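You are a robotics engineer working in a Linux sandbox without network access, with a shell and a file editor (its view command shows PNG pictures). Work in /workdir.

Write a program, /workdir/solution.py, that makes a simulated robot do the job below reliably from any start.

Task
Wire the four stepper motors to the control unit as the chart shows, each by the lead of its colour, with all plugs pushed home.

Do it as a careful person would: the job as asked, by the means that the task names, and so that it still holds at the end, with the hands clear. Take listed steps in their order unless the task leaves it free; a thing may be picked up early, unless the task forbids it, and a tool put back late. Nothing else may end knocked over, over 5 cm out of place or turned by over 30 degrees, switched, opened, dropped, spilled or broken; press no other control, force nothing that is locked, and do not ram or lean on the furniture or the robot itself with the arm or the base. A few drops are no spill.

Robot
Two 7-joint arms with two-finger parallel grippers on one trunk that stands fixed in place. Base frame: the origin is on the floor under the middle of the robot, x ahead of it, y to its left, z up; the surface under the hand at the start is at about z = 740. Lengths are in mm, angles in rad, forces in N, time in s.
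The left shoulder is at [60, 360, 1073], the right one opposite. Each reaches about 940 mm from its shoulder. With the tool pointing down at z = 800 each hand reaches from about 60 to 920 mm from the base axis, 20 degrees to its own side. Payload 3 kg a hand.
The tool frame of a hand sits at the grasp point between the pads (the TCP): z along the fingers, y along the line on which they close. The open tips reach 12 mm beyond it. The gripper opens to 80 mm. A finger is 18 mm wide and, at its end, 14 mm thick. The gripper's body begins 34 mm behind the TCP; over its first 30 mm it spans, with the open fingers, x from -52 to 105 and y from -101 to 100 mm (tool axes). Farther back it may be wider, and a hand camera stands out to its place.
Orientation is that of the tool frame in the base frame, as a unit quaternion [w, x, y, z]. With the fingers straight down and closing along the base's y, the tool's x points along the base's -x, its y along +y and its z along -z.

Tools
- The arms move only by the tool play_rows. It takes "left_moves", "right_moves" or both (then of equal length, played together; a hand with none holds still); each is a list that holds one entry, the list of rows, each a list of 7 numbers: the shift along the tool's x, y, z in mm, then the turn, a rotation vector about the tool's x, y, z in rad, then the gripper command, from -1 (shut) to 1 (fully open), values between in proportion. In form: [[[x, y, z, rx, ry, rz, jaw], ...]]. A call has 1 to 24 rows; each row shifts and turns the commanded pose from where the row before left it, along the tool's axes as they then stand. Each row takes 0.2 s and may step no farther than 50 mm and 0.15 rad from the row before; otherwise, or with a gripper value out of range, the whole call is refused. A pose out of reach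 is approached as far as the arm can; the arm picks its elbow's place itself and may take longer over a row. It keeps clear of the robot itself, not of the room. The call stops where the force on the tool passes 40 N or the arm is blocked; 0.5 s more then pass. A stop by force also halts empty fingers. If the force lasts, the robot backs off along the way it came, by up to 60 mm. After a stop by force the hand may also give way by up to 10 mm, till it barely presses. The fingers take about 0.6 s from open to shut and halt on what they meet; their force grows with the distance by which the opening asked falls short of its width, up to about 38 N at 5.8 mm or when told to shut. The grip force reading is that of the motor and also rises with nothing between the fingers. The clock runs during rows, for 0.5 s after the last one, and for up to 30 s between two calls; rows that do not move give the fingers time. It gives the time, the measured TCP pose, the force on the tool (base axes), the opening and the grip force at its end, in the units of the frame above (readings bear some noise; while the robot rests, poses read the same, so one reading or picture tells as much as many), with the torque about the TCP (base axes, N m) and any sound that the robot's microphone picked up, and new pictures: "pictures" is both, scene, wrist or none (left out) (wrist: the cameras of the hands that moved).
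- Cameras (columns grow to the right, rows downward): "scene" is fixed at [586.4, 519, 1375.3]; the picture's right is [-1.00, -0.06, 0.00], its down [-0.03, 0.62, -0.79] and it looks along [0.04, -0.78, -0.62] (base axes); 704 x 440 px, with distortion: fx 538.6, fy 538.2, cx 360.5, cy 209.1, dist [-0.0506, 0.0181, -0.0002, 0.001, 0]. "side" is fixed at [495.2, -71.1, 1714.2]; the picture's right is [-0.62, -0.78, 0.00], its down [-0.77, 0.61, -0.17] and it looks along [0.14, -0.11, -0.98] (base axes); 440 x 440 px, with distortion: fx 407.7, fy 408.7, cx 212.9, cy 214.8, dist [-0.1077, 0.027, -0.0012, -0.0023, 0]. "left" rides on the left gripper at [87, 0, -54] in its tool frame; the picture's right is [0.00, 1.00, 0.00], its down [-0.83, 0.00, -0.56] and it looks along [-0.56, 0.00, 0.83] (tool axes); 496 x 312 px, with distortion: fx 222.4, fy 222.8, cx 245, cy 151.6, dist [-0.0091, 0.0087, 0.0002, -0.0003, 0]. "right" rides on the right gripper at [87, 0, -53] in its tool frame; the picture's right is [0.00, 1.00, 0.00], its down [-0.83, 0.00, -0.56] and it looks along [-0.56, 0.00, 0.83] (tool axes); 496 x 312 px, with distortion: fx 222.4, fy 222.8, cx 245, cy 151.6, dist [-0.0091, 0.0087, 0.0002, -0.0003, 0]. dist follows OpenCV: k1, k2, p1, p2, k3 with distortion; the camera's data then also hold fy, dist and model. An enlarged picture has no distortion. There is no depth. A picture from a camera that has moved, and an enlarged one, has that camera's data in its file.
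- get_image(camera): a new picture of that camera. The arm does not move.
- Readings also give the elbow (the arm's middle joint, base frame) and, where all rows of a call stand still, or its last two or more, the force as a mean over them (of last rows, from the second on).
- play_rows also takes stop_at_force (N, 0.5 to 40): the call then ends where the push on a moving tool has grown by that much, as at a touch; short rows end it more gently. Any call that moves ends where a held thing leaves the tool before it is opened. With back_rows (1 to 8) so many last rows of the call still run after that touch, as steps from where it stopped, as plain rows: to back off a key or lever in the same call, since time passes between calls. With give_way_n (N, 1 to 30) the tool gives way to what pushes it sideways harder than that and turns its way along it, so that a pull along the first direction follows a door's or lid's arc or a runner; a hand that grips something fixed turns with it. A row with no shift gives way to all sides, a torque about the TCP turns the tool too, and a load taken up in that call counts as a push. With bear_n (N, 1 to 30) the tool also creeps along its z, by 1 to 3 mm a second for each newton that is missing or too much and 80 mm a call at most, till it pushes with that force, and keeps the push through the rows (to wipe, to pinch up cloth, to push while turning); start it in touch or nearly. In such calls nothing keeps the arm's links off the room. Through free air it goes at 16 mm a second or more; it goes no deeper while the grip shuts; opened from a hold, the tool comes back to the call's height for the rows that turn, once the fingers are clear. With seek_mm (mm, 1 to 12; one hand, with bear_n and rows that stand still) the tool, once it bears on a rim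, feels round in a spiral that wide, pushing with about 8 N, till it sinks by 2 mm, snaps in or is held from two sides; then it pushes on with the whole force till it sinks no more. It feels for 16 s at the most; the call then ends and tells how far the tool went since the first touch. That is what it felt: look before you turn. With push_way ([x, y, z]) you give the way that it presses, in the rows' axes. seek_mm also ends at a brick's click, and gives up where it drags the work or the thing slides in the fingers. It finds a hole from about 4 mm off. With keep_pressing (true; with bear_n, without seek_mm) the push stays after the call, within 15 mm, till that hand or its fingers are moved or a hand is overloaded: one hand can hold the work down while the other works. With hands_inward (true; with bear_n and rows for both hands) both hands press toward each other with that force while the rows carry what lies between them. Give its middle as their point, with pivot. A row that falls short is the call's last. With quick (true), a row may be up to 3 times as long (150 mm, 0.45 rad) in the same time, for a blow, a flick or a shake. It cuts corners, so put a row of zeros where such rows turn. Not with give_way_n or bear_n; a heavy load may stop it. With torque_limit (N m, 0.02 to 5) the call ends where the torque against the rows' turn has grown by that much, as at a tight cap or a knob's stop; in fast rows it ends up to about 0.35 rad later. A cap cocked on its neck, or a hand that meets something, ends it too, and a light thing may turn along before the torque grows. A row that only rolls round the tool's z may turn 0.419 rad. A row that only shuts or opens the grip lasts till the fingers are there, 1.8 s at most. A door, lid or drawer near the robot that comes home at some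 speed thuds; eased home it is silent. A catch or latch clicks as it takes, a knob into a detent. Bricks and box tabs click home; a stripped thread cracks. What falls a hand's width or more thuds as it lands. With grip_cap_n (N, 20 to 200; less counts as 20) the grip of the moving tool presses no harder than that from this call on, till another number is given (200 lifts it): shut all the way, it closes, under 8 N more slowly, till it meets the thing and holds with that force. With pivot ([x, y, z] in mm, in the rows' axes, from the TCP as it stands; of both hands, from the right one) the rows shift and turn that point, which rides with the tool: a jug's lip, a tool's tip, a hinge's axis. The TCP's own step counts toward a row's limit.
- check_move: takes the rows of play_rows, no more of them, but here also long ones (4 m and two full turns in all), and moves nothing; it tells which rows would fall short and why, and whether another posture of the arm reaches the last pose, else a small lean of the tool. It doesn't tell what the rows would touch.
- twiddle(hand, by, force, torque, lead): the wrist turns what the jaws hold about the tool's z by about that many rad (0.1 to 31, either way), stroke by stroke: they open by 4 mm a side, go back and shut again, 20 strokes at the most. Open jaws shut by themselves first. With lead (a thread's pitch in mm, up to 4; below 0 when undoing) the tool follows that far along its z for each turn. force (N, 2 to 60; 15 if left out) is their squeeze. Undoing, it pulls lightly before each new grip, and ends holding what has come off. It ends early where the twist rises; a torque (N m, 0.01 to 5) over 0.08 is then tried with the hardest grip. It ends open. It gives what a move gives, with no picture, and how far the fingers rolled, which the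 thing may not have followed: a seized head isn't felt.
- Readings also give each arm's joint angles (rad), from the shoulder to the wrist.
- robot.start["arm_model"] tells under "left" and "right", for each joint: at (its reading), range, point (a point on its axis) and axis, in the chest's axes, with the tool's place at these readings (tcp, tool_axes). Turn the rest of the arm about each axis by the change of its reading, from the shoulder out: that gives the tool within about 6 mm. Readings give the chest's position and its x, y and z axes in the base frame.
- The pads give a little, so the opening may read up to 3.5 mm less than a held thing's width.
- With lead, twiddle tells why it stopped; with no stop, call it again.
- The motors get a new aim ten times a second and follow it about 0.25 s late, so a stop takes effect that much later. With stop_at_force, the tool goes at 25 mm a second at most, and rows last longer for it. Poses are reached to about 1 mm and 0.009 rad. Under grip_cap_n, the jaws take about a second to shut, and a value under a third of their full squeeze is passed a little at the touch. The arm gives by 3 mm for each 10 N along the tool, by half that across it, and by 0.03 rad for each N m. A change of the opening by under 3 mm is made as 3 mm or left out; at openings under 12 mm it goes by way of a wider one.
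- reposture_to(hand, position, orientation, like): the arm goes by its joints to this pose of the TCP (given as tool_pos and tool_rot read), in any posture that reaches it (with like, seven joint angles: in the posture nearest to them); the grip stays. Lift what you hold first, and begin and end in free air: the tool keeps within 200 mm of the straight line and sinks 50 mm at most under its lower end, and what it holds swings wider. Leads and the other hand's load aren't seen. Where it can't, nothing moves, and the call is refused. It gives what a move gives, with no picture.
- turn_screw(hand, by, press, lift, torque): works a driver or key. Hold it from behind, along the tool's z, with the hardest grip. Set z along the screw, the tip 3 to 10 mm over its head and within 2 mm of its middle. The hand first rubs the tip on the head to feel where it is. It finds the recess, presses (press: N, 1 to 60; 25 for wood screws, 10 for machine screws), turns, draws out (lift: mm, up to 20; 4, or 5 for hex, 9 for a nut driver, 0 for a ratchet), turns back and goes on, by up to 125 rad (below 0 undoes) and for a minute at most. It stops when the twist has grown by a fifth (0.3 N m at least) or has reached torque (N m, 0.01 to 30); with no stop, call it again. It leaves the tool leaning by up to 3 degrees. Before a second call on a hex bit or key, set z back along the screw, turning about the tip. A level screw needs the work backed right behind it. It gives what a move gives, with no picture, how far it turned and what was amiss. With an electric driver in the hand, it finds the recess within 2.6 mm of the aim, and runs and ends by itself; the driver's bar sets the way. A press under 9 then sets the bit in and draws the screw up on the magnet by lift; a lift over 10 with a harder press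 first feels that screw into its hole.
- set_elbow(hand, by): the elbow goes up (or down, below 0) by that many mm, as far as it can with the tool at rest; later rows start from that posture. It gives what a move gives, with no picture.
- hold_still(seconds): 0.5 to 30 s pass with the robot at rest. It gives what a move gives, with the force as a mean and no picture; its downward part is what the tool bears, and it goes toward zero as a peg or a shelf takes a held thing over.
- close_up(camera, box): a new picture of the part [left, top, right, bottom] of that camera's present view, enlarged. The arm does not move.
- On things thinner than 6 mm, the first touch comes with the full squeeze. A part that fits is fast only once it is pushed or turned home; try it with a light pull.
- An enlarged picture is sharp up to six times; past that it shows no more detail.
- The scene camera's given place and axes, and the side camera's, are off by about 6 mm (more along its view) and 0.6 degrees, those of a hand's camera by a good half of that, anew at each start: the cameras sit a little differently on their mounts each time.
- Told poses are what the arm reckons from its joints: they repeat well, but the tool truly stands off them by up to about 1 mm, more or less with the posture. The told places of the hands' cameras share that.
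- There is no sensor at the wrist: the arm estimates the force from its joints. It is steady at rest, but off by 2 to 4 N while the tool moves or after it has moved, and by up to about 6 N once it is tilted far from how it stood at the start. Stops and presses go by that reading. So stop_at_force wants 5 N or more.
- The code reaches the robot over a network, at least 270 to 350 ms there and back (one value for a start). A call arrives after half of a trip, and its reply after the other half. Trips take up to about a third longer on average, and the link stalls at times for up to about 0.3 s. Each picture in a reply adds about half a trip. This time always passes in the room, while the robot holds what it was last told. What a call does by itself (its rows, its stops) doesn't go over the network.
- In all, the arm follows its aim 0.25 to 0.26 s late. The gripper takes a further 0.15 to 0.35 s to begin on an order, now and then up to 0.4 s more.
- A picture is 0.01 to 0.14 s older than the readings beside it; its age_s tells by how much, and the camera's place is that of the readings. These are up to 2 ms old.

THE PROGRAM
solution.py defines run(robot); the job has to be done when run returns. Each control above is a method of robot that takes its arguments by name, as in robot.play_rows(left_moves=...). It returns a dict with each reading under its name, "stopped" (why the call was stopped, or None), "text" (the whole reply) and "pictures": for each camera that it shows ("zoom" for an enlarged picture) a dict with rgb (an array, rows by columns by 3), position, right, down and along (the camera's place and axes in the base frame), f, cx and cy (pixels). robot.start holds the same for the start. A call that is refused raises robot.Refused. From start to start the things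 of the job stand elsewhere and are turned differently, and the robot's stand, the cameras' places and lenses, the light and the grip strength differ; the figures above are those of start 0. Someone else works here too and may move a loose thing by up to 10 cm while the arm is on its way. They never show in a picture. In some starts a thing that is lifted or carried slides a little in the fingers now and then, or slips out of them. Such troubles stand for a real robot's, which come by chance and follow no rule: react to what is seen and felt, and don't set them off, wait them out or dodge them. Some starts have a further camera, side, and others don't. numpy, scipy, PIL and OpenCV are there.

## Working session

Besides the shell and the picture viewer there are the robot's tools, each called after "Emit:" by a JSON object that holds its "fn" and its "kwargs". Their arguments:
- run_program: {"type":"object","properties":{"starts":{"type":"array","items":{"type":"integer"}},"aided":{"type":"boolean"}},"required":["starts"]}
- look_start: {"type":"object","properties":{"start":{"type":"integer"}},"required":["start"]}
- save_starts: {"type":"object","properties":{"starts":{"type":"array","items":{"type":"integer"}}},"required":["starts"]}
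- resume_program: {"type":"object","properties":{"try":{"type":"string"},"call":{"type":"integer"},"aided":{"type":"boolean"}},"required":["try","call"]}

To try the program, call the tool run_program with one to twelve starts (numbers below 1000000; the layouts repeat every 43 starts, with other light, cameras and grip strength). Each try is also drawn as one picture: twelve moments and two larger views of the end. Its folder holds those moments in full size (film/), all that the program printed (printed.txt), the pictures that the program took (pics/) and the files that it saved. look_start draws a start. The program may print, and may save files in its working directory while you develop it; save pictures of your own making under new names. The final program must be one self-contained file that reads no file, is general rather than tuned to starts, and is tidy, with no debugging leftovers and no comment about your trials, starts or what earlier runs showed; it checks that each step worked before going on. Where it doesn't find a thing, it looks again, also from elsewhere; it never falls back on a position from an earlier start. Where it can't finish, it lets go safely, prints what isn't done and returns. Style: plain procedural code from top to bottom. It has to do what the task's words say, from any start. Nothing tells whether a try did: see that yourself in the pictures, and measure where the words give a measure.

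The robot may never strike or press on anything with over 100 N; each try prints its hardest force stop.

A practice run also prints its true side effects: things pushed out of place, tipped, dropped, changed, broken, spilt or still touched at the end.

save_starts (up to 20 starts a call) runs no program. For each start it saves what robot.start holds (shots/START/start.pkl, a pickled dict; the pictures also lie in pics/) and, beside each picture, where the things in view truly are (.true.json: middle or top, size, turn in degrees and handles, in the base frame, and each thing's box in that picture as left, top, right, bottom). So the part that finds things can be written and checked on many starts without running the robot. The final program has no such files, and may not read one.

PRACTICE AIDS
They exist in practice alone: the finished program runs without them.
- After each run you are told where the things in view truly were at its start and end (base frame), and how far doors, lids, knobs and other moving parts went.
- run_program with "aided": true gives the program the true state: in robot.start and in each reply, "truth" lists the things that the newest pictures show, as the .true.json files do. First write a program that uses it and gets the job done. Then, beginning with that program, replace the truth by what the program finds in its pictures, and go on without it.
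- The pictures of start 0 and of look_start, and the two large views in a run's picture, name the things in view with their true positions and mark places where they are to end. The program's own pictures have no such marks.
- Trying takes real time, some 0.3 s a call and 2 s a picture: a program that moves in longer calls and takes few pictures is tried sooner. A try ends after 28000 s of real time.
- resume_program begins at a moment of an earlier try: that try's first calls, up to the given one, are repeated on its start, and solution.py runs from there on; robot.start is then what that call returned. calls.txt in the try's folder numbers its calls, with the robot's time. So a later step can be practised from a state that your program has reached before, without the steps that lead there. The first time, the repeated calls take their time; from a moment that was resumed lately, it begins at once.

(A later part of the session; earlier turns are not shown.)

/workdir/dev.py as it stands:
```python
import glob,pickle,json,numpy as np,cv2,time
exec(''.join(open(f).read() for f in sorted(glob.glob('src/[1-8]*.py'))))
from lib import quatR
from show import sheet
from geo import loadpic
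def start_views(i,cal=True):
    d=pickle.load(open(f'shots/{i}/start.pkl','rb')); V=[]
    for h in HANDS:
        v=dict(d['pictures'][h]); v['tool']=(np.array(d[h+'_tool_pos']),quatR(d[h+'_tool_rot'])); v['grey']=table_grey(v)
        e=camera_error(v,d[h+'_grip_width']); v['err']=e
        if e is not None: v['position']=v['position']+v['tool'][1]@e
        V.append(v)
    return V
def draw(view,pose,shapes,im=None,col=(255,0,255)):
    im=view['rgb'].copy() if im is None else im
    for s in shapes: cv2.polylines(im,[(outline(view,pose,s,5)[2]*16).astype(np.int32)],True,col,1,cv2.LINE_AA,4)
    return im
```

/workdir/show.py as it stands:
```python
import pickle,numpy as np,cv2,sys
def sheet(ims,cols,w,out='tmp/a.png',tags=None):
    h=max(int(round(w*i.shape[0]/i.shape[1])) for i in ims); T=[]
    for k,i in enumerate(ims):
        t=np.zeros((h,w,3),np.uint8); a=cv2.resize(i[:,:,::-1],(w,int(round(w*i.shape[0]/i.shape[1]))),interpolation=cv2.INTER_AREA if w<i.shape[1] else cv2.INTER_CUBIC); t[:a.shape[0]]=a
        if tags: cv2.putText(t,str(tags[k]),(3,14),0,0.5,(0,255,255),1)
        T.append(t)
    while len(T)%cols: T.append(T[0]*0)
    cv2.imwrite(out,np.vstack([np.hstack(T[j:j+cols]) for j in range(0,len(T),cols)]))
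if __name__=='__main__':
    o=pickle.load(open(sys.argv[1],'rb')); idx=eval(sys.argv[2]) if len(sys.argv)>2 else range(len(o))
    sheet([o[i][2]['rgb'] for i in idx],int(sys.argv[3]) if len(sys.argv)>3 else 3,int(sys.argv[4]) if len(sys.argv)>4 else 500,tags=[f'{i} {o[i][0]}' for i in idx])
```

```bash
cd /workdir && cat src/7_handling.py; cat t5.py; cat t4.py; cat lg.py
```

```text
# ---------------------------------------------------------------- picking, dragging and plugging

PLUG_CORNERS = np.vstack([lattice((-26, 0), (-8, 8), (-6.5, 6.5)), [[NOSE_LENGTH, 0, 0]]])
MOUTH_CORNERS = lattice((0,), (-7, 7), (-5, 5))
PAD_MIDDLE = np.array([0., 0., 6.])
PAD_TOP = np.vstack([lattice(range(-7, 9), range(1, 9), (-5.7,)), lattice(range(-7, 9), (10.5,), (-7, -8.5))])


def see_plug(job, hand, colour, plug):
    """A loose plug's exact pose from close by, or None where it isn't there any more."""
    view = look_closely(job, hand, to_base(plug, PLUG_CORNERS), 9)
    fits = [fit_plug([view], colour, (plug[0], plug[1] @ turn("x", roll)), (3, 3, 2, 20, 10, 10), (5, 3, 2, 1, .5), .5)
            for roll in (0, 90)]
    pose, body_share, _ = max(fits, key=lambda fit: 2 * fit[1] + fit[2])
    log('  see',['%.2f %.2f'%f[1:] for f in fits],show(job,pose))
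    return upright(pose) if body_share > .5 else None


def see_cable(job, hand, colour, piece):
    """How far a piece of cable lies aside from where it is thought to be, or None where it isn't seen."""
    view = look_closely(job, hand, piece, 15)
    across = np.cross(UP, piece[-1] - piece[0])
    offsets = np.outer(np.arange(-9, 9.1, .5), across / np.linalg.norm(across))
    mask = blurred(colour_masks(view)[colour], pixels_per_mm(view, piece[0]))
    shows = sample(mask, project(view, piece + offsets[:, None])).mean(axis=1) - np.linalg.norm(offsets, axis=1) / 60
    log('  cable',offsets[shows.argmax()].round(1),round(shows.max(),2))
    return offsets[shows.argmax()] if shows.max() > .25 else None


def holds_plug(job, hand):
    return 14 < opening(job, hand) < 16.5


def see_held_plug(view, colour, held):
    """The pose of the held plug in tool axes, also if it has swivelled between the pads, or None."""
    fits = []
    for swivel in (0, -10, 10, -20, 20, -30, 30, -40, 40):
        guess = compose((PAD_MIDDLE, turn("y", swivel)), (held[0] - PAD_MIDDLE, held[1]))
        fits.append(fit_plug([view], colour, compose(view["tool"], guess), (4, 1, 3, 4, 8, 4), (3, 2, 1, .6, .4), .5))
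        if fits[-1][1] > .8:
            break
    pose, body_share, nose_share = max(fits, key=lambda fit: fit[1] + fit[2] / 6)
    held = compose(inverse(view["tool"]), pose)
    log('  held',held[0].round(1),Rotation.from_matrix(FINGERS_DOWN@held[1]).as_rotvec(degrees=True).round(1),round(body_share,2),round(nose_share,2))
    return held if body_share + nose_share / 6 > .6 else None


def see_socket(job, hand, colour, held, socket):
    """The held plug's pose in tool axes and the socket's pose, both from one picture; None for what isn't seen."""
    guess = socket_pose(job, socket)
    corners = to_base(compose(tool_pose(job, hand), held), PLUG_CORNERS), to_base(guess, MOUTH_CORNERS)
    view = look_closely(job, hand, np.vstack(corners), 4)
    pose, (share,) = fit_pose(guess, (1, 3, 3, .2, .2, .2),
                              lambda at, reach: rim_edges(view, at, reach, socket not in PORTS), (3.5, 2, 1, .5), .5)
    log('  socket',to_local(guess,pose[0]).round(1),round(share,2))
    return see_held_plug(view, colour, held), pose if share > .7 else None


def see_depth(job, hand, colour, mouth):
    """How far the body of the plug in a socket is past the mouth, seen from over it, or None."""
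    view = look_closely(job, hand, to_base(mouth, PLUG_CORNERS), 6)
    pose, body_share, _ = fit_plug([view], colour, mouth, (4, 1, .7, 3, 3, 3), (3, 2, 1, .5), .5)
    log('  seated',to_local(mouth,pose[0]).round(1),show(job,pose),round(body_share,2))
    return to_local(mouth, pose[0])[0] if body_share > .5 else None


def hover(job, hand, tool):
    """Bring an empty hand over a grasp, near enough for a close look. Returns whether nothing stopped it."""
    aim_jaws(job, hand, 44)
    return travel(job, hand, raised(tool, max(CLOSE_HEIGHT, tool[0][2] - TABLE_Z + 45)), CLEAR_HEIGHT, settle=2)


def come_down(job, hand, tool, width):
    """Lower the open fingers to a grasp, feeling the way at the end. Returns how far short they stay."""
    aim_jaws(job, hand, width)
    if (move(job, {hand: [raised(tool, CLOSE_HEIGHT), (tool[0] + 20 * UP, tool[1])]}, speed=70., settle=2)
            and move(job, {hand: [(tool[0] + 5 * UP, tool[1])]}, speed=12., stop_at_force=8)):
        move(job, {hand: [tool]}, speed=7., settle=1, stop_at_force=6)
    log('  down',(tool_pose(job,hand)[0]-tool[0]).round(1),force(job,hand),(job['readings']['stopped'] or '')[:60])
    return tool_pose(job, hand)[0][2] - tool[0][2]


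def snagged_side(job, hand):
    """The sign of the tool's y for the finger that a cable hangs on, or 0 if both are free."""
    tops = np.array([(PAD_TOP + [0, opening(job, hand) / 2, 0]) * [1, side, 1] for side in (-1, 1)])
    view = look_closely(job, hand, to_base(tool_pose(job, hand), np.vstack(tops)), 5)
    masks, pixels = colour_masks(view), project(view, to_base(view["tool"], tops))
    shares = sum(sample(np.float32(masks[colour]), pixels).mean(axis=1) for colour in LEADS)
    if shares.max() > 0: log('  SNAG',shares.round(2)) #DEV
    return (-1, 1)[shares.argmax()] if shares.max() > .04 else 0


def shed_cable(job, hand, side):
    """Away from the rig, roll the hand till a cable slides off the finger on this side, and come back."""
    start = tool_pose(job, hand)
    x, y, _ = to_local(job["rig"], start[0])
    place = to_base(job["rig"], [min(x, -120.), y, 110.])
    for yaw in (0, 45, -45, 90, -90):
        level = place, turn("z", yaw) @ start[1]
        rolled = place, level[1] @ turn("x", -70 * side)
        if rolled[1][0, 2] > -.3 and reach_margin(hand, level) > 0:
            aim_jaws(job, hand, 56)
            move(job, {hand: [level, rolled]}, speed=60., settle=4)
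            move(job, {hand: [level, start]}, speed=60., settle=2)
            return


def let_go(job, hand, width):
    """Open the fingers a little, take the hand straight up, and see that no cable has come along."""
    set_jaws(job, hand, width)
    move(job, {hand: [raised(tool_pose(job, hand), CLOSE_HEIGHT)]}, speed=60., settle=2)
    for _ in range(3):
        side = snagged_side(job, hand)
        if not side:
            return
        shed_cable(job, hand, side)


def put_down(job, hand):
    """Lay whatever the hand holds on the table, away from the rig."""
    place, rotation = tool_pose(job, hand)
    if opening(job, hand) > 1:
        x, y, height = to_local(job["rig"], place)
        clear = to_base(job["rig"], [np.clip(x, -170., -110.), y, height])
        move(job, {hand: [(clear, rotation), (np.append(clear[:2], TABLE_Z + 36), rotation)]}, speed=50.)
        move(job, {hand: [(np.append(clear[:2], TABLE_Z + 19), rotation)]}, speed=12., stop_at_force=6)
    let_go(job, hand, 26)


def tip_over(job, hand, plug):
    """Roll a plug that stands on its narrow side onto its wide one, with a finger, away from the rig."""
    tool = np.append(body_middle(plug)[:2], TABLE_Z + 22), hand_rotation(heading(plug[1][:, 0]))
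    way = tool[1][:, 1] * -np.sign(tool[1][:, 1] @ job["rig"][1][:, 0])
    if rig_clearance(job, tool, 23) > 2 and come_down(job, hand, tool, 23) < 3:
        move(job, {hand: [(tool[0] + aside * way + up * UP, tool[1])
                          for aside, up in ((5.5, 0), (10.5, 3.8), (16, 5.5), (23, 5.5))]}, speed=12.)
    log('  tipped')
    let_go(job, hand, 30)


def grip_plug(job, scene, step, socket):
    """Shut the fingers on a loose plug, fit for a socket if one is given. Returns the plug's pose, or None."""
    hand, end = step["hand"], step["end"]
    plug = see_plug(job, hand, end["colour"], end["plug"]) if hover(job, hand, step["tool"]) else None
    if plug is None:
        return None
    if plug[1][2, 2] < .6:
        tip_over(job, hand, plug)
        return None
    grip = best_grip(job, scene, end, plug, socket, [hand])
    if "tool" not in grip:
        log('  no grip')
        return None
    log('  grasp',round(grip['cost'],1),show(job,(grip['tool'][0],grip['tool'][1]@FINGERS_DOWN)))
    if come_down(job, hand, grip["tool"], grip["width"]) < 4:
        set_jaws(job, hand, 0)
    log('  shut',opening(job,hand),job['readings'][hand+'_grasp_force'])
    if holds_plug(job, hand):
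        return plug
    let_go(job, hand, grip["width"])
    return None


def pinch_cable(job, step):
    """Shut the fingers on a cable. Returns whether they hold it."""
    hand, tool = step["hand"], step["tool"]
    offset = see_cable(job, hand, step["colour"], step["piece"]) if hover(job, hand, tool) else None
    if offset is None:
        return False
    come_down(job, hand, (tool[0] + offset - .5 * UP, tool[1]), step["width"])
    set_jaws(job, hand, 0)
    log('  pinch',opening(job,hand))
    if .6 < opening(job, hand) < 5.5:
        return True
    let_go(job, hand, step["width"])
    return False


def drag_clear(job, scene, step):
    """Take a lead by its cable or by a plug and draw it over the table."""
    hand, path = step["hand"], step["path"]
    if pinch_cable(job, step) if "piece" in step else grip_plug(job, scene, step, None) is not None:
        move(job, {hand: path}, speed=60., stop_at_force=9)
        log('  dragged',opening(job,hand),force(job,hand),job['readings']['stopped'])
        let_go(job, hand, step["width"])


def sighting_pose(job, socket, held, offset):
    """A tool pose from which the camera sees the socket over the held plug: the flatter its view, the lower."""
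    return tool_for(socket_pose(job, socket), held, offset - 22 * max(0., held[1][2, 0] - .17) * UP)


def carry(job, step, plug):
    """Lift the gripped plug and bring it before its socket. Returns its pose in tool axes, or None."""
    hand, colour, socket = step["hand"], step["colour"], step["socket"]
    tool = tool_pose(job, hand)
    held = held_pose(tool, plug)
    away = tool[0] - 16 * in_mouth(job, plug, socket) * job["rig"][1][:, 0], tool[1]
    if not move(job, {hand: [away, raised(away, CLOSE_HEIGHT)]}, speed=60., settle=1) or not holds_plug(job, hand):
        return None
    view = look_closely(job, hand, to_base(compose(tool_pose(job, hand), held), PLUG_CORNERS), 6)
    held = see_held_plug(view, colour, held)
    if held is None:
        return None
    goal = sighting_pose(job, socket, held, SIGHTING_OFFSETS[0])
    return held if travel(job, hand, goal, CLOSE_HEIGHT, speed=110., settle=3) else None


def push_along(job, hand, held, distance, **options):
    """Move the held plug slowly along its nose. Returns whether nothing stopped it."""
    count = int(abs(distance) / 1.5) + 1
    row = [*(held[1][:, 0] * distance / count).tolist(), 0., 0., 0., job["jaw"][hand]]
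    return play(job, {hand: [row] * count + still_rows(job, hand, 1)}, **options)


def depth_in(job, hand, held, mouth):
    return to_local(mouth, compose(tool_pose(job, hand), held)[0])[0]


def push_home(job, hand, held, mouth):
    """Feed the nose into the mouth and push till the plug snaps in, then ease off. Returns whether it did."""
    for depth, speed in ((-17, 25.), (-12.5, 8.)):
        move(job, {hand: [tool_for(mouth, held, [depth, 0, 0])]}, speed, settle=3)
    pre=to_local(mouth, compose(tool_pose(job, hand), held)[0]).round(1) #DEV
    free = push_along(job, hand, held, 5.5, stop_at_force=10)
    log('  enter',pre,free,round(depth_in(job, hand, held, mouth),1),force(job,hand))
    if not free and depth_in(job, hand, held, mouth) < -8.5:
        play(job, {hand: still_rows(job, hand, 2)}, bear_n=10, seek_mm=3, push_way=held[1][:, 0].tolist())
        log('  seek',to_local(mouth, compose(tool_pose(job, hand), held)[0]).round(1),job['readings']['text'][-200:])
        if "snap" in job["readings"]["text"] or depth_in(job, hand, held, mouth) < -8.5:
            return "snap" in job["readings"]["text"]
    aim = depth_in(job, hand, held, mouth)
    for goal in (4., 7., 10.):
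        free = push_along(job, hand, held, goal - aim)
        snapped, aim = "snap" in job["readings"]["text"], goal
        log('  push',goal,free,snapped,to_local(mouth, compose(tool_pose(job, hand), held)[0]).round(1),force(job,hand))
        if snapped or not free:
            break
    if free:
        push_along(job, hand, held, min(0., depth_in(job, hand, held, mouth) + .7 - aim))
    return snapped


def can_seat(job, hand, held, socket):
    """Whether the hand gets the plug into its socket as it holds it now."""
    seated = tool_for(socket_pose(job, socket), held, [0, 0, 0])
    return holds_plug(job, hand) and reach_margin(hand, seated) > -3 and rig_clearance(job, seated, 22) > 0


def plug_in(job, scene, step):
    """Take a loose plug to its socket, push it home and let go."""
    hand, colour, socket = step["hand"], step["colour"], step["socket"]
    plug = grip_plug(job, scene, step, socket)
    if plug is None:
        return
    held = carry(job, step, plug)
    for offset in SIGHTING_OFFSETS:
        if held is None or not can_seat(job, hand, held, socket):
            break
        sighting = sighting_pose(job, socket, held, offset)
        if np.linalg.norm(sighting[0] - tool_pose(job, hand)[0]) > 3:
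            move(job, {hand: [sighting]}, speed=25., settle=3)
        before, (held, mouth) = held, see_socket(job, hand, colour, held, socket)
        steady = held is not None and angle_between(before[1], held[1]) <= 4
        if mouth is None or not steady or not can_seat(job, hand, held, socket):
            continue
        if push_home(job, hand, held, mouth):
            let_go(job, hand, 26)
            depth = see_depth(job, hand, colour, mouth)
            if depth is None or depth > -4.5:
                job["plugged"][socket] = {"colour": colour, "hand": hand, "from": tool_pose(job, hand),
                                          "mouth": mouth, "depth": depth}
            return
        push_along(job, hand, held, -18 - depth_in(job, hand, held, mouth))
    log('  put down',opening(job,hand))
    put_down(job, hand)


def check_seated(job):
    """Look once more at each plug that was pushed home, and strike off any that has come out since."""
    for socket, seat in sorted(job["plugged"].items(), key=lambda item: (item[1]["hand"], item[0])):
        hand = seat["hand"]
        clear_for(job, hand)
        aim_jaws(job, hand, 26)
        if seat["depth"] is not None and travel(job, hand, seat["from"], CLEAR_HEIGHT, settle=2):
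            depth = see_depth(job, hand, seat["colour"], seat["mouth"])
            log('  recheck',socket,round(seat['depth'],1),depth and round(depth,1))
            if depth is None or depth < min(seat["depth"] - 2, -1.2):
                del job["plugged"][socket]


# t5.py RUN start:step... : replan offline with the present code (rereads the scene), draws the plan
from t4 import *
import os,dev
V='-v' in sys.argv
if not V: dev.log=lambda *a:None
ims=[];tags=[]
for f in [a for a in sys.argv[1:] if a[0]!='-']:
    if '/' not in f: run=f; continue
    run,f=f.split('/'); cache='tmp/c_%s_%s.pkl'%(run,f)
    if os.path.exists(cache) and '-r' not in sys.argv: job,sc,im=pickle.load(open(cache,'rb'))
    else:
        job,sc=load(run,f); job.setdefault('tried',[]); sc=read_scene(job,sc['views']); im=top(job,sc); del sc['views']; pickle.dump((job,sc,im),open(cache,'wb'))
    t=time.time(); st=choose_step(job,sc); d=st and '%s %s %s %.0f'%('drag' if 'path' in st else 'plug',st.get('socket'),st['hand'][0],st['cost'])
    print(run,f,'%.0fs'%(time.time()-t),d,st and st.get('log',''),sc['covered'] or '')
    px=lambda z:np.int32(np.stack([380-z.imag,20-z.real],-1))
    if st and 'path' in st:
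        st.setdefault('shape',np.zeros(2,complex)); cv2.polylines(im,[px(st['shape'])],False,(255,255,255),1); cv2.polylines(im,[px(st['shape'][:2])],False,(255,255,255),5)
        cv2.polylines(im,[px(flat(job,np.array([p[0] for p in st['path']])))],False,(255,0,255),2)
    if st: cv2.polylines(im,[px(flat(job,to_base(st['tool'],[[0,-22,0],[0,22,0]])))],False,(0,255,255),2)
    ims.append(im); tags.append('%s %s'%(f,d))
sheet(ims,2 if len(ims)<5 else 3,780 if len(ims)<5 else 540,tags=tags)
from dev import *
import sys,warnings; warnings.simplefilter('ignore')
WIRING={'red':('X','M1'),'green':('Y','M2'),'blue':('Z','M3'),'yellow':('E','M4')}
def ortho(job,views,z=3):
    g=to_base(job['rig'],lattice(np.arange(20,-270,-1.),np.arange(380,-400,-1.),(z,))).reshape(290,780,3)
    S=[]
    for v in views:
        p=project(v,g); im=cv2.remap(balanced(v),np.float32(p[...,0]),np.float32(p[...,1]),cv2.INTER_LINEAR); im[~visible(v,p)]=np.nan; S.append(im)
    return np.uint8(np.clip(np.nan_to_num(np.nanmedian(S,axis=0))*75,0,255))
COL=dict(red=(255,120,120),green=(120,255,120),blue=(140,170,255),yellow=(255,255,120))
def top(job,sc):
    im=ortho(job,sc['views']); px=lambda P:np.int32(np.stack([380-to_local(job['rig'],P)[...,1],20-to_local(job['rig'],P)[...,0]],-1))
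    for c in sc['cables']:
        if len(sc['cables'][c]): cv2.polylines(im,[px(sc['cables'][c])],False,COL[c],1)
    for e in sc['ends']:
        cv2.polylines(im,[px(to_base(e['plug'],[[10,0,0],[0,8,0],[-26,8,0],[-26,-8,0],[0,-8,0]]))],True,(255,255,255) if e['seen'] else (255,0,255),1)
    for t in sc['things']: cv2.circle(im,px(t).tolist(),4,(255,0,255),1)
    for s in job['plugged']: cv2.circle(im,px(socket_pose(job,s)[0]).tolist(),6,(255,255,255),-1)
    return im
def load(run,f,redo=False):
    job,sc=pickle.load(open('runs/%s_start%s/s%02d.pkl'%(run,f.split(':')[0],int(f.split(':')[1])),'rb'))[:2]; job.setdefault('wiring',WIRING)
    if 'socket_y' in job:
        Y=job.pop('socket_y'); job['plugged']={Y[k]:v for k,v in job['plugged'].items()}; job['wiring']={c:tuple(Y[k] for k in v) for c,v in job['wiring'].items()}
    return job,sc
if __name__=='__main__':
  ims=[]; redo='-r' in sys.argv; A=[a for a in sys.argv[2:] if a[0]!='-']
  for f in A:
    job,sc=load(sys.argv[1],f); t=time.time()
    if redo: sc=read_scene(job,sc['views']); print(f,round(time.time()-t,1))
    ims.append(top(job,sc))
  sheet(ims,2 if len(A)<9 else 3,780 if len(A)<9 else 560,tags=A)
import sys,re
# compact log: lg.py RUN start [start...]  (-v: keep planner lines)
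run=sys.argv[1]; V='-v' in sys.argv
for s in [a for a in sys.argv[2:] if a[0]!='-']:
    st,_,rng=s.partition(':'); print('####',st); n=0; out=[]
    lo,hi=map(int,rng.split('-')) if rng else (0,99)
    for l in open('runs/%s_start%s/log.txt'%(run,st)):
        l=l.rstrip()
        if l.startswith('=='): n=int(l.split()[1]); out.append([n,'']); continue
        if not out: continue
        t=l.split()
        if not t: continue
        f=lambda x:[float(v) for v in re.findall(r'-?\d+\.?\d*',x)]
        if l.startswith('   '):
            if V: out[-1][1]+='\n     '+l.strip()
            continue
        if t[0]=='DO': out[-1][1]+=('\n   ' if V else '')+' '.join(t[1:]); continue
        if t[0] in('see','held','socket','elbow','elbow->','chest','stopped'):
            if t[0]=='elbow->' and abs(int(t[1]))>30: out[-1][1]+=' ELBOW '+t[1]
            if t[0]=='see' and abs(f(l)[-1])>25: out[-1][1]+=' SIDE'+l[l.index('('):]
            if t[0]=='held' and f(l)[-2]<.6: out[-1][1]+=' HELD?'+l[6:]
            continue
        if t[0]=='cable' and f(l)[-1]>.6 or t[0]=='dragged' and t[-1]=='None' or t[0]=='pinch' and 1.5<f(l)[0]<3.1: continue
        if t[0]=='recheck':
            if t[-1]=='None' or abs(f(l)[-1]-f(l)[-2])>.8: out[-1][1]+=' '+l
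            continue
        if t[0]=='down' and abs(f(l)[2])<1.6: continue
        if t[0]=='grasp' and float(t[1])<8 and not V: continue
        if t[0]=='shut' and 14.8<float(t[1])<15.5: continue
        if t[0]=='enter' and 'True' in l: continue
        if t[0]=='push' and t[1:4]==['4.0','True','True']: continue
        if t[0]=='seated' and 'seated' in out[-1][1]: continue
        if t[0]=='seated': out[-1][1]+=' seated %.1f'%f(l)[0]; continue
        if t[0]=='seek': out[-1][1]+=' seek'; continue
        if t[0]=='STOP': l=l[:230] if V else re.sub(r'stopped in row \d+|the commanded pose.*','',l[:130])
        if t[0]=='down': l=l[:l.index(']')+1]
        out[-1][1]+=' | '+re.sub(r' +',' ',l.strip())
    for n,l in out:
        if lo<=n<=hi and l: print(n,l) if V or not re.fullmatch(r'plug \w+ \w+ \w+ [\d.-]+ seated [\d.-]+',l) else print(n,l.split()[2]+l.split()[3][0],end='; ')
```

```bash
cd /workdir && export OMP_NUM_THREADS=1 && python3 lg.py 031 35 | cut -c1-900; echo; python3 lg.py 031 37 | cut -c1-500; python3 t4.py 031 35:0 35:1 35:2 35:3 35:4 35:5 35:6 35:7 35:8
```

```text
#### 35
0 plug red X left 14.5 | down [ 0.2 -0.5 3.5] | shut 14.8 41.7 seated 1.1
1 plug blue Z left 20.7 | shut 14.8 42.2 seated 1.0
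2 M3r; 3 M2r; 4 Yr; 5 drag yellow E right 28.5 (10, 239, 130, 0, 10.0, '(-82 -82 6|61 0 0)') | dragged 2.0 [6.8 1.8 2.2] stopped in row 11 (right hand): the force on the tool changed by as much as was asked; the commanded pose now lies on the row's line, as far along as the tool got | STOP 358.0 (right hand): the force on the tool passed its limit at 55 N (the readings are from after the stop); | STOP 360.1 (right hand): the force on the tool passed its limit at 47 N (the readings are from after the stop); | STOP 362.8 (right hand): the force on the tool passed its limit at 55 N (the readings are from after the stop); | MISSING -220.0 | STOP 374.6 (right hand): the force on the tool passed its limit at 45 N (the readings are from after the stop); | STOP 378.1 (right hand): the force on the tool passed its limit at 54 N (the readings are from after the stop); | MISSING 22.0
6 drag yellow E right 25.2 (10, 270, 130, 35, 10.0, '(-105 -143 6|74 0 0)') | cable [ 0. -0. 0.] 0.0 | STOP 416.8 (right hand): the force on the tool passed its limit at 46 N (the readings are from after the stop); | STOP 427.3 (right hand): the force on the tool passed its limit at 45 N (the readings are from after the stop);
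7 plug yellow E right 16.0 | no grip | MISSING -22.0
8 plug blue M3 right -2.0 | down [ 0.7 0.8 10.1] | shut 12.9 0.1
9 plug blue M3 right 6.0 | grasp 8.7 (-16 -23 46|2 -13 -0) | down [-0.7 -0.1 12.7] | shut 12.9 0.1
10 plug blue M3 right 18.0 | grasp 16.6 (-16 -23 46|1 -13 -0) | down [ 0.2 0.1 12.5] | shut 12.9 0.0
11 plug green Y right 20.5 SIDE(-121 -134 6|22 3 102)
12 plug green Y right 12.5
13 plug green M2 right 19.5
14 plug blue M3 right 16.0 | grasp 24.6 (-16 -23 46|1 -13 -0) | down [-0. -0.2 12.6] | shut 12.5 0.1
15 plug green Y right 21.9
16 drag green M2 right 29.6 (4, 90, 25, -35, 10.0, '(-103 -164 6|-17 0 0)') | cable [ 0. -0. 0.] 0.0
17 drag yellow E right 30.6 (14, 239, 130, -35, 10.0, '(-75 -168 6|65 0 0)') | down [ 1.1 -0.2 14.4] | pinch 0.0
18 plug green Y right 23.0 | grasp 11.4 (-108 -179 19|-166 -11 12) | enter [-12.6 0.2 -0.1] False -8.6 [ 0.1 -1. 1.9] seek | stops so far: 7, the hardest at 55 N seated 0.2
19 drag yellow E right 27.9 (18, 239, 130, -35, 10.0, '(-90 -147 6|58 0 0)')
20 plug yellow E right 11.3 | enter [-12.7 0.3 -0.1] False -9.1 [-0.5 0.1 3.6] seek | stops so far: 7, the hardest at 55 N seated 0.4
21 drag green M2 right 1.3 (6, 0, 50, 0, 10.0, '(-57 -97 6|-8 0 0)')
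22 drag green M2 right 3.5 (4, 210, 25, -35, 10.0, '(-71 -96 6|31 0 0)') | down [-0. 0.1 2. ]
23 plug green M2 right 19.0 | shut 14.8 42.0 | push 4.0 True False [-1.7 0.4 -0.1] [-21.3 -3.6 5.7] | push 7.0 True True [ 2.1 0.4 -0.4] [-18.9 -3.5 6. ] seated 0.2
24 plug blue M3 right 32.0 | grasp 32.5 (-16 -22 46|0 -13 -0) seated -0.6
25 M4r; 26 plug red M1 left 91.5 | enter [-12.4 0.1 0.2] False -9.4 [ 0.5 -2.1 -3.3] seek | stops so far: 7, the hardest at 55 N seated 0.0

#### 37
0 Xl; 1 Er; 2 M2r; 3 Yr; 4 drag blue M3 right 45.3 (3, 119, 25, 0, 10.0, '(-136 30 6|-121 0 0)')
5 M3r; 6 drag yellow M4 right 90.8 (5, 330, 50, 0, 10.0, '(-115 -72 6|75 0 0)')
7 plug red M1 left 92.2 | enter [-12.2 -0.2 -0. ] False -8.5 [-0.2 -1.7 1.7] seated 0.3
8 M4r; 10 drag blue Z right 21.6 (19, 59, 85, 0, 10.0, '(6 -87 6|-73 0 0)') | cable [ 0. -0. 0.] 0.0
13 drag blue Z right 19.5 (18, 59, 85, 0, 10.0, '(6 -96 6|-73 0 0)') | cable [ 0. -0. 0.] 0.0
15 drag blue Z right 16.3 (18, 90, 130, 0, 10.0, '(-5 -115 6|-59 0 0)') | cable [ 2.9 -4.1 -0. ] 0.53 | pinch 1.1 | dragged 1.1 [ 5.7 -3.9 -1.8] stopped in row 4 (right hand): the force on the tool changed by as much as was asked; the commanded pose now lies on the row's line, as far along as the tool got
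18 drag blue Z right 14.1 (19, 90, 130, 0, 10.0, '(-6 -97 6|-51 0 0)') | cable [ 3.9 -2.2 -0. ] 0.31 | pinch 0.0
20 drag blue Z right 15.4 (18, 90, 85, 35, 10.0, '(-22 -121 6|-64 0 0)') | cable [-0. 0. 0.] 0.53 | pinch 0.0
23 drag blue Z right 14.3 (19, 90, 130, 35, 10.0, '(-10 -106 6|-56 0 0)') | cable [-3. 1.8 0. ] 0.33 | pinch 0.0
25 drag blue Z right 14.5 (18, 90, 130, 0, 10.0, '(-2 -109 6|-56 0 0)') | pinch 0.0
```

View /workdir/tmp/a.png

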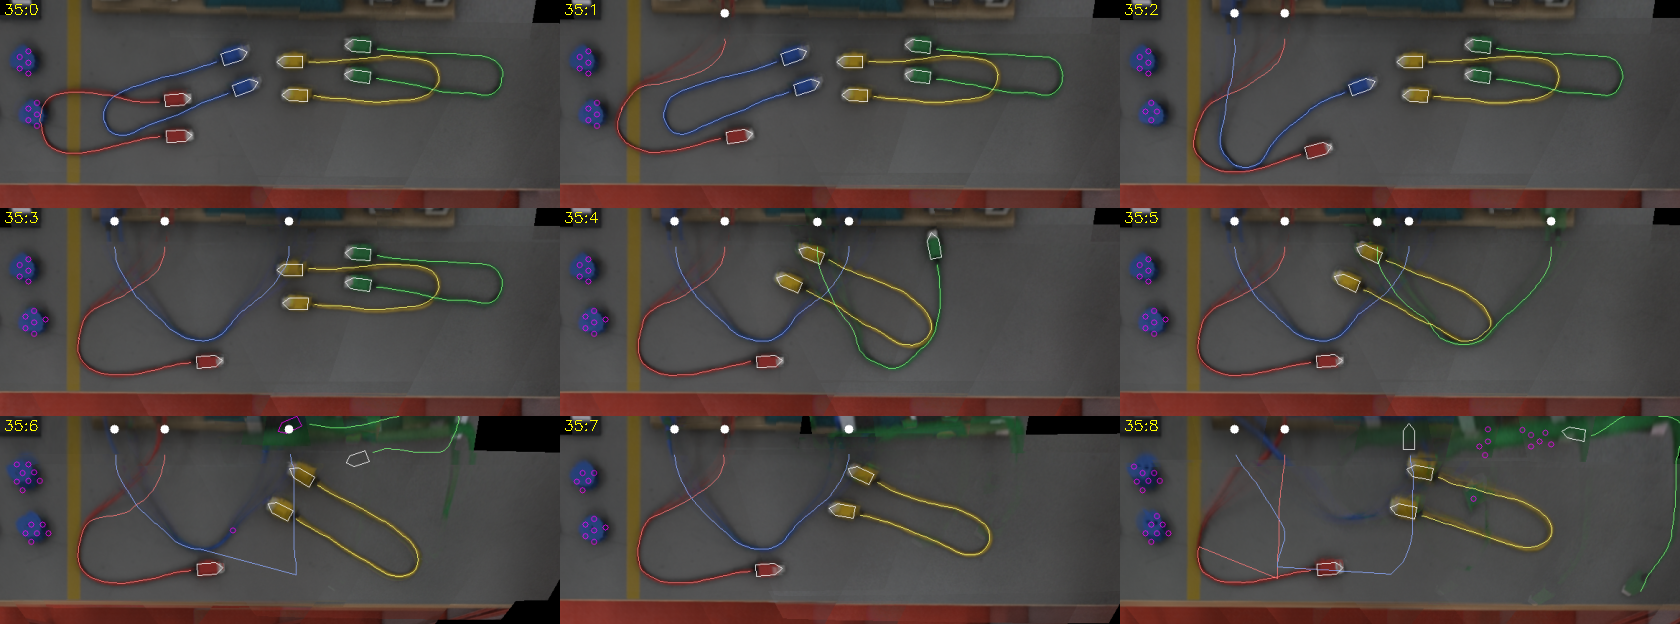

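```bash
cd /workdir && grep -n "" runs/031_start35/calls.txt | awk -F't=' '{print}' | sed -n 1,3p; ls runs/031_start35/pics | wc -l; grep -n -E " 3(4[0-9]|5[0-9]|6[0-9])\.[0-9]" runs/031_start35/calls.txt | cut -c1-200 | head -30; sed -n '/^== 5/,/^== 6/p' runs/031_start35/log.txt | cut -c1-420
```

```text
1:1 1.9 s play_rows
2:2 2.2 s get_image
3:3 2.7 s get_image
672
196:196 341.6 s play_rows
197:197 346.3 s play_rows
198:198 353.2 s play_rows
199:199 355.4 s play_rows
200:200 355.8 s close_up
201:201 358.0 s play_rows
202:202 360.1 s play_rows
203:203 360.4 s get_image
204:204 360.9 s get_image
205:205 362.8 s play_rows
206:206 363.2 s get_image
207:207 363.7 s get_image
208:208 366.8 s play_rows
209:209 367.1 s get_image
210:210 367.6 s get_image
== 5 t 319.4 X Z M3 M2 Y
   grip yellow -150.0 (-39 41 7|66 5 -5) 10.0 inf inf
   drag yellow -150.0 17.0 (10, 239, 130, 0, 10.0, '(-82 -82 6|61 0 0)')
DO drag yellow E right 28.5 (10, 239, 130, 0, 10.0, '(-82 -82 6|61 0 0)')
  cable [ 1.4 -1.4  0. ] 0.93
  down [-0.3 -0.   0.6] [-1.8 -1.   1.5] 
  pinch 2.0
  dragged 2.0 [6.8 1.8 2.2] stopped in row 11 (right hand): the force on the tool changed by as much as was asked; the commanded pose now lies on the row's line, as far along as the tool got
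  STOP 358.0 stopped in row 3 (right hand): the force on the tool passed its limit at 55 N (the readings are from after the stop); the commanded pose is now the measured one [('right', [0.206, 0.466, -0.051, 2.065, 0.07, 0.593, -0.712], [648.3, -267.0, 845.8])]
  STOP 360.1 stopped in row 3 (right hand): the force on the tool passed its limit at 47 N (the readings are from after the stop); the commanded pose is now the measured one [('left', [0.126, -0.093, -0.101, 2.419, -0.014, 0.827, 0.035], [534.4, 349.1, 982.9]), ('right', [0.239, 0.475, -0.07, 2.03, 0.082, 0.63, -0.571], [653.5, -256.1, 850.3])]
  STOP 362.8 stopped in row 4 (right hand): the force on the tool passed its limit at 55 N (the readings are from after the stop); the commanded pose is now the measured one [('left', [0.187, -0.002, -0.024, 2.332, 0.0, 0.85, 0.168], [550.8, 279.1, 974.1]), ('right', [0.236, 0.454, -0.094, 2.03, 0.106, 0.67, -0.483], [652.8, -272.6, 860.3])]
  MISSING -220.0
  STOP 374.6 stopped in row 4 (right hand): the force on the tool passed its limit at 45 N (the readings are from after the stop); the commanded pose is now the measured one [('left', [0.44, 0.593, 0.079, 1.641, 0.009, 0.993, 0.511], [641.5, 29.0, 904.4]), ('right', [0.326, 0.408, -0.194, 1.986, 0.126, 0.843, 0.063], [646.3, -274.3, 894.3])]
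  STOP 378.1 stopped in row 4 (right hand): the force on the tool passed its limit at 54 N (the readings are from after the stop); the commanded pose is now the measured one [('left', [0.49, 0.337, 0.026, 2.142, -0.108, 0.574, 0.607], [575.2, 71.3, 894.4]), ('right', [0.44, 0.227, -0.197, 2.374, 0.028, 0.391, 0.239], [584.6, -235.6, 886.1])]
  MISSING 22.0
== 6 t 381.6 X Z M3
```

```bash
cd /workdir && sed -n 186,200p runs/031_start35/calls.txt; ls runs/031_start35/pics | grep png | sed -n 70,100p | tr '\n' ' '; ls runs/031_start35/ runs/031_start35/film; cat dev.py | head -40
```

```text
186 319.4 s play_rows
187 319.7 s get_image
188 320.2 s get_image
189 328.5 s play_rows
190 331.3 s play_rows
191 333.1 s play_rows
192 333.5 s close_up
193 335.9 s play_rows
194 338.1 s play_rows
195 339.9 s play_rows
196 341.6 s play_rows
197 346.3 s play_rows
198 353.2 s play_rows
199 355.4 s play_rows
200 355.8 s close_up
214_left.png 215_right.png 217_left.png 218_right.png 220_left.png 221_right.png 226_zoom.png 235_zoom.png 238_left.png 239_right.png 241_left.png 242_right.png 245_left.png 246_right.png 248_left.png 249_right.png 251_left.png 252_right.png 254_left.png 255_right.png 260_zoom.png 263_left.png 264_right.png 266_left.png 267_right.png 269_left.png 270_right.png 273_left.png 274_right.png 276_left.png 277_right.png runs/031_start35/:
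calls.txt
film
film.png
log.txt
pics
printed.txt
s00.pkl
s01.pkl
s02.pkl
s03.pkl
s04.pkl
s05.pkl
s06.pkl
s07.pkl
s08.pkl
s09.pkl
s10.pkl
s11.pkl
s12.pkl
s13.pkl
s14.pkl
s15.pkl
s16.pkl
s17.pkl
s18.pkl
s19.pkl
s20.pkl
s21.pkl
s22.pkl
s23.pkl
s24.pkl
s25.pkl
s26.pkl
solution.py

runs/031_start35/film:
00_0s.png
01_41s.png
02_87s.png
03_137s.png
04_229s.png
05_328s.png
06_530s.png
07_750s.png
08_929s.png
09_1100s.png
10_1353s.png
11_1563s.png
import glob,pickle,json,numpy as np,cv2,time
exec(''.join(open(f).read() for f in sorted(glob.glob('src/[1-8]*.py'))))
from lib import quatR
from show import sheet
from geo import loadpic
def start_views(i,cal=True):
    d=pickle.load(open(f'shots/{i}/start.pkl','rb')); V=[]
    for h in HANDS:
        v=dict(d['pictures'][h]); v['tool']=(np.array(d[h+'_tool_pos']),quatR(d[h+'_tool_rot'])); v['grey']=table_grey(v)
        e=camera_error(v,d[h+'_grip_width']); v['err']=e
        if e is not None: v['position']=v['position']+v['tool'][1]@e
        V.append(v)
    return V
def draw(view,pose,shapes,im=None,col=(255,0,255)):
    im=view['rgb'].copy() if im is None else im
    for s in shapes: cv2.polylines(im,[(outline(view,pose,s,5)[2]*16).astype(np.int32)],True,col,1,cv2.LINE_AA,4)
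    return im
```

```bash
cd /workdir && python3 - <<'E'
import glob,os,cv2
from show import sheet
P=sorted(glob.glob('runs/031_start35/pics/*.png'))
calls=[l.split() for l in open('runs/031_start35/calls.txt')]
pc=[c for c in calls if c[3] in('get_image','close_up')]
P=[p for p in P if not os.path.basename(p).startswith('000')]
print(len(P),len(pc))
sel=[(c,p) for c,p in zip(pc,P) if 192<=int(c[0])<=215]
for c,p in sel: print(c,p)
sel=[s for s in sel if 'left' not in s[1]]
sheet([cv2.imread(p)[...,::-1].copy() for c,p in sel],3,540,tags=[c[0]+' '+c[1] for c,p in sel])
E
```

```text
332 332
['192', '333.5', 's', 'close_up'] runs/031_start35/pics/226_zoom.png
['200', '355.8', 's', 'close_up'] runs/031_start35/pics/235_zoom.png
['203', '360.4', 's', 'get_image'] runs/031_start35/pics/238_left.png
['204', '360.9', 's', 'get_image'] runs/031_start35/pics/239_right.png
['206', '363.2', 's', 'get_image'] runs/031_start35/pics/241_left.png
['207', '363.7', 's', 'get_image'] runs/031_start35/pics/242_right.png
['209', '367.1', 's', 'get_image'] runs/031_start35/pics/245_left.png
['210', '367.6', 's', 'get_image'] runs/031_start35/pics/246_right.png
['212', '374.9', 's', 'get_image'] runs/031_start35/pics/248_left.png
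['213', '375.4', 's', 'get_image'] runs/031_start35/pics/249_right.png
['215', '378.4', 's', 'get_image'] runs/031_start35/pics/251_left.png
```

View /workdir/tmp/a.png

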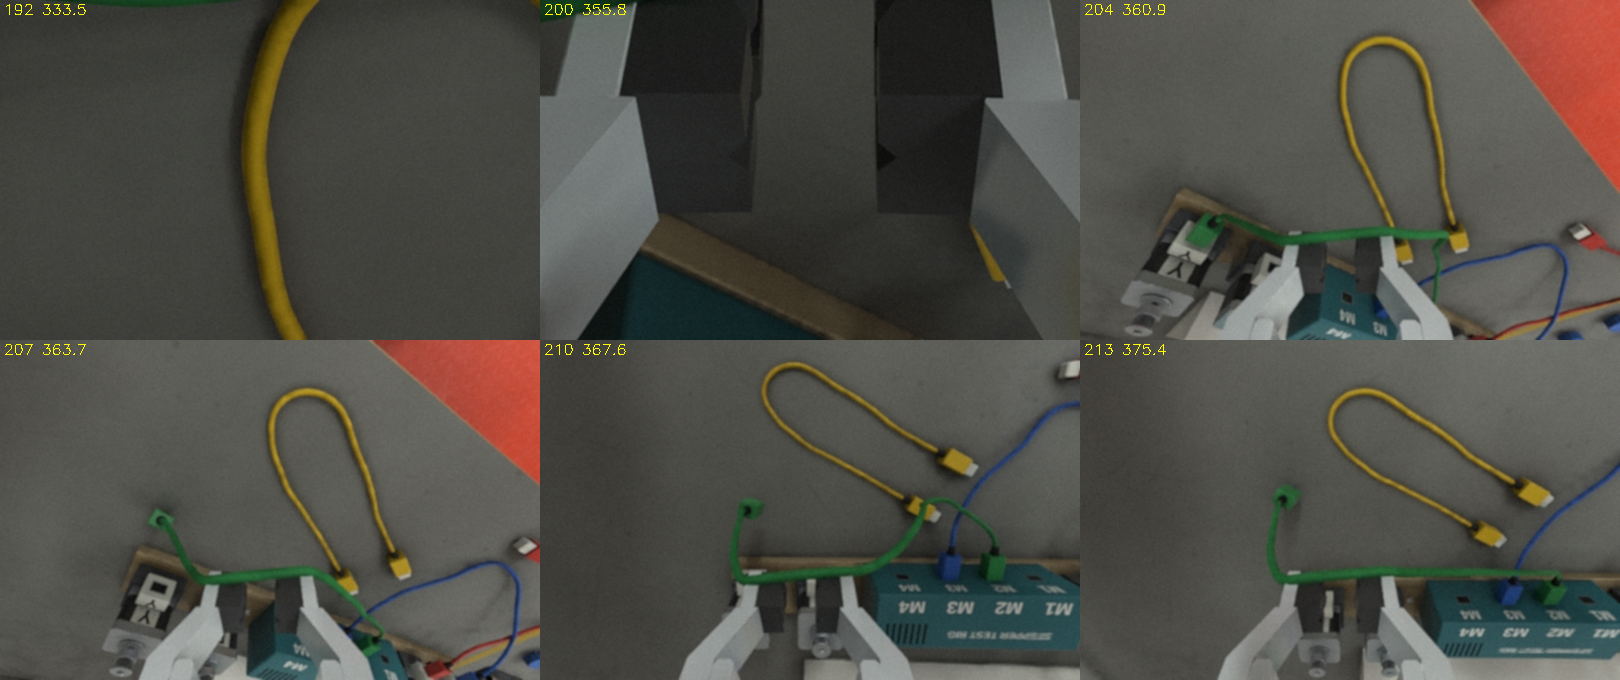

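```bash
cd /workdir && python3 - <<'E'
import glob,os,cv2
from show import sheet
P=sorted(glob.glob('runs/031_start35/pics/*.png'))
ims=[];tags=[]
for n in (239,242,246,249,252,255,264,267,270,274,277,280):
    p=glob.glob('runs/031_start35/pics/%d_*.png'%n)
    if not p: continue
    im=cv2.imread(p[0])[...,::-1]
    ims.append(cv2.resize(im[170:290,150:340],None,fx=3,fy=3,interpolation=cv2.INTER_CUBIC)); tags.append(os.path.basename(p[0]))
sheet(ims,3,540,tags=tags)
E
```

```text
(no output)
```

View /workdir/tmp/a.png

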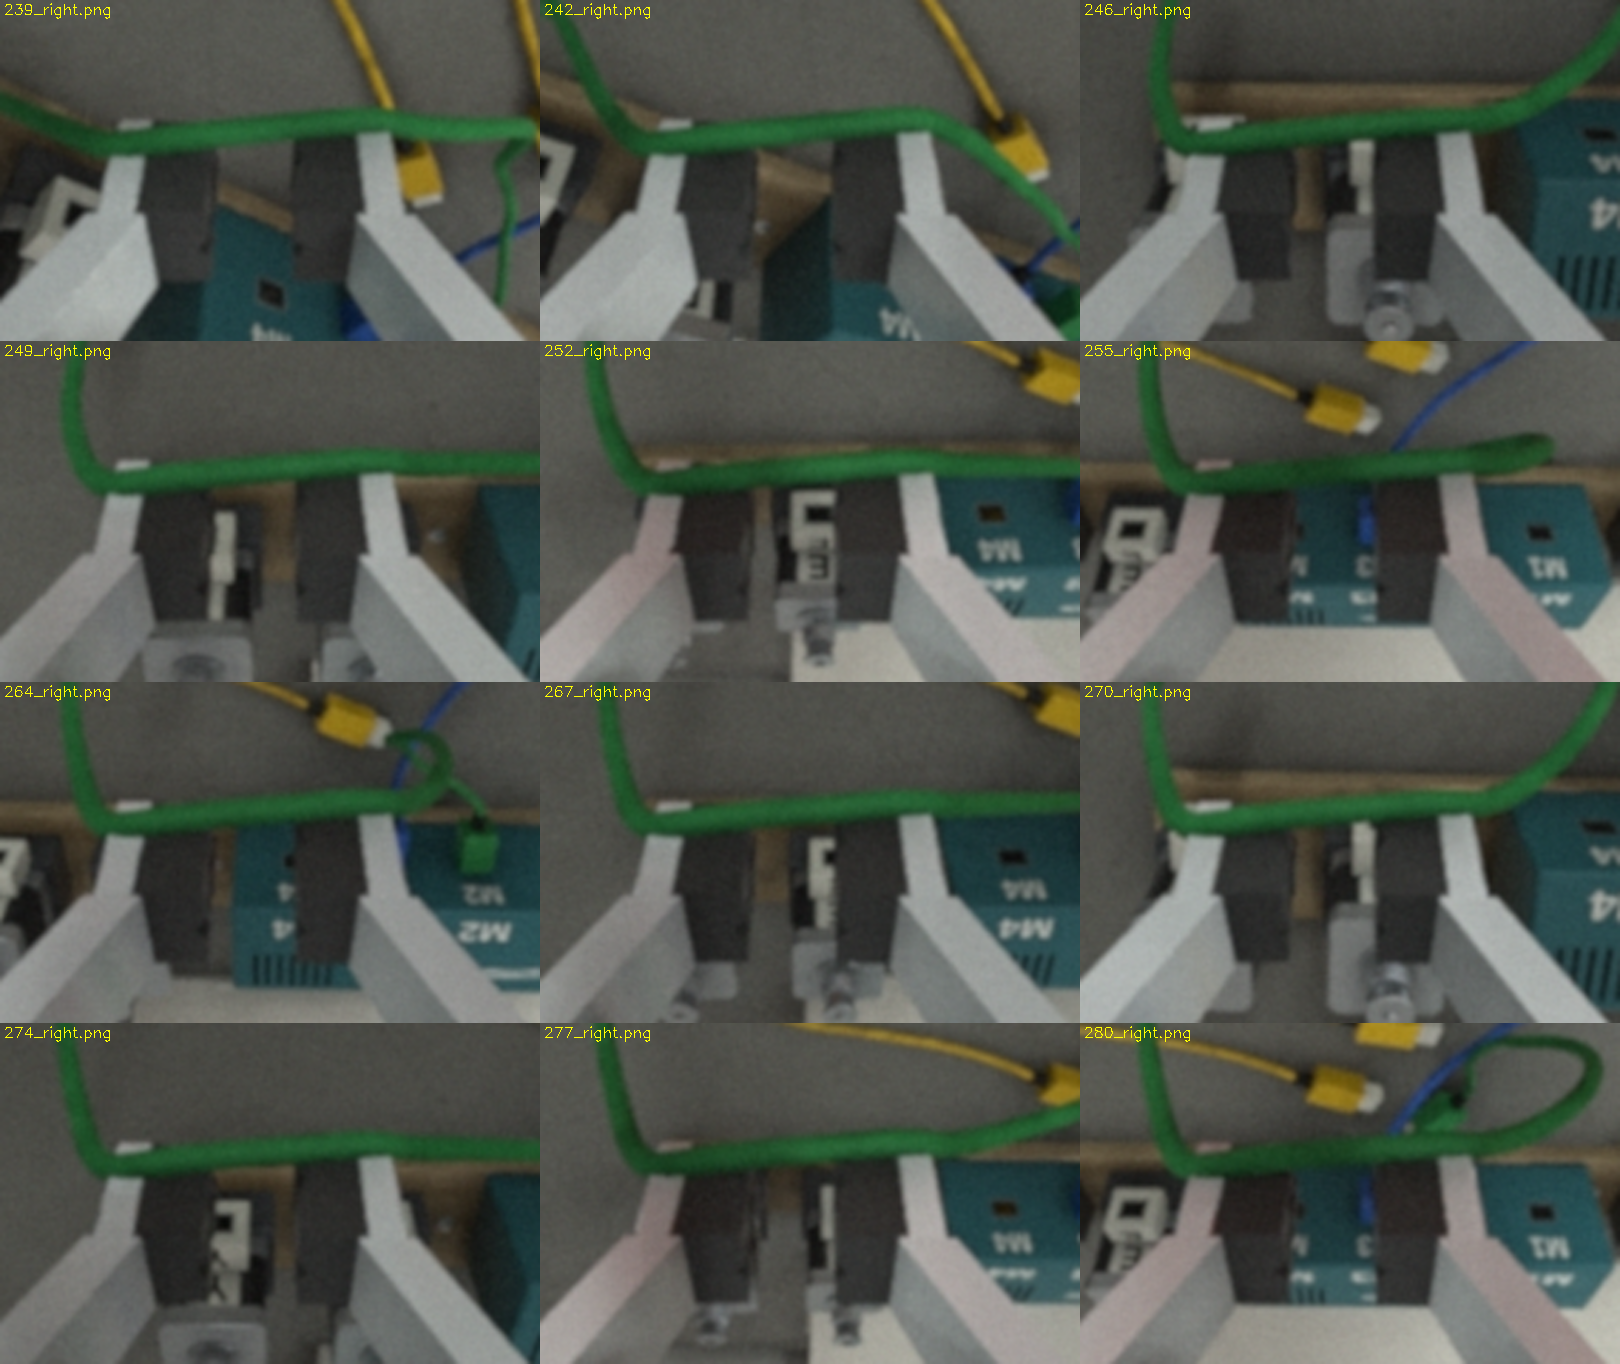

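```bash
cd /workdir && cat dev_snag.py; cat dev_v3.py; cat build.sh; cat ed.py
```

```text
from numpy import array
CAL={'camera_error': {'left': array([ 4.13212151, -0.80332663, -1.20264713]), 'right': array([-1.43356168,  0.74873058,  1.39603944])}, 'grey': {'left': array([128., 140., 134.]), 'right': array([94., 97., 92.])}, 'rig': (array([782.84119814, -30.47179047, 740.80622003]), array([[ 9.99997927e-01,  2.03609421e-03, -1.22752038e-06],
       [-2.03609421e-03,  9.99997927e-01,  5.94525356e-07],
       [ 1.22872835e-06, -5.92024776e-07,  1.00000000e+00]]))}
def run(robot):
    robot.start['pictures']={h:robot.get_image(camera=h)['pictures'][h] for h in HANDS}
    job=new_job(robot); job.update(CAL); hand='left'; aim_jaws(job,hand,opening(job,hand)); shot=lambda:(robot.get_image(camera=hand),robot.get_image(camera='scene'),log(show(job,tool_pose(job,hand)),opening(job,hand)))
    job['jaw'][hand]=-1.
    let_go(job,hand,16); shot(); withdraw(job,hand); look_from(job,{hand:(np.array([600,200,950.]),FINGERS_DOWN)}); log(job['readings']['left_joint angles'])
PRE=[]
def run(robot):
    if PRE: robot.start['pictures']={h:robot.get_image(camera=h)['pictures'][h] for h in HANDS}
    job=new_job(robot); Y={v:float(k) for k,v in NAME.items()}
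    if PRE:
        for h in HANDS: withdraw(job,h)
    find_cameras_and_rig(job); read_wiring(job); job.pop('dbg',0)
    for s in PRE: job['plugged'][Y[s]]={'colour':[c for c in LEADS if Y[s] in job['wiring'][c]][0],'hand':'left','depth':None}
    for n in range(32):
        scene=survey(job); dump(job,'s%02d'%n,scene)
        log('==',n,'t',job['readings']['t'],*[NAME[s] for s in job['plugged']])
        step=choose_step(job,scene)
        if step is None: log('NO STEP'); break
        log('DO','drag' if 'path' in step else 'plug',step['colour'],NAME.get(step.get('socket'),'HAUL'),step['hand'],round(step['cost'],1),step.get('log',''))
        clear_for(job,step['hand'])
        if 'path' in step: drag_clear(job,scene,step)
        else: plug_in(job,scene,step)
        job['tried'].append(step['tool'][0])
        if len(job['plugged'])==8: check_seated(job)
        if len(job['plugged'])==8: break
    scene=survey(job); dump(job,'s%02d'%(n+1),scene)
    print(n+1,*[NAME[s] for s in job['plugged']])
#!/bin/bash
cd /workdir; cat src/[1-8]*.py ${1:-src/9_run.py} > solution.py; python3 -m py_compile solution.py && echo built
def sub(p,*pairs):
    p='/workdir/src/'+p; s=open(p).read()
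    for a,b in pairs:
        assert s.count(a)==1,(p,a,s.count(a))
        s=s.replace(a,b)
    open(p,'w').write(s)
```

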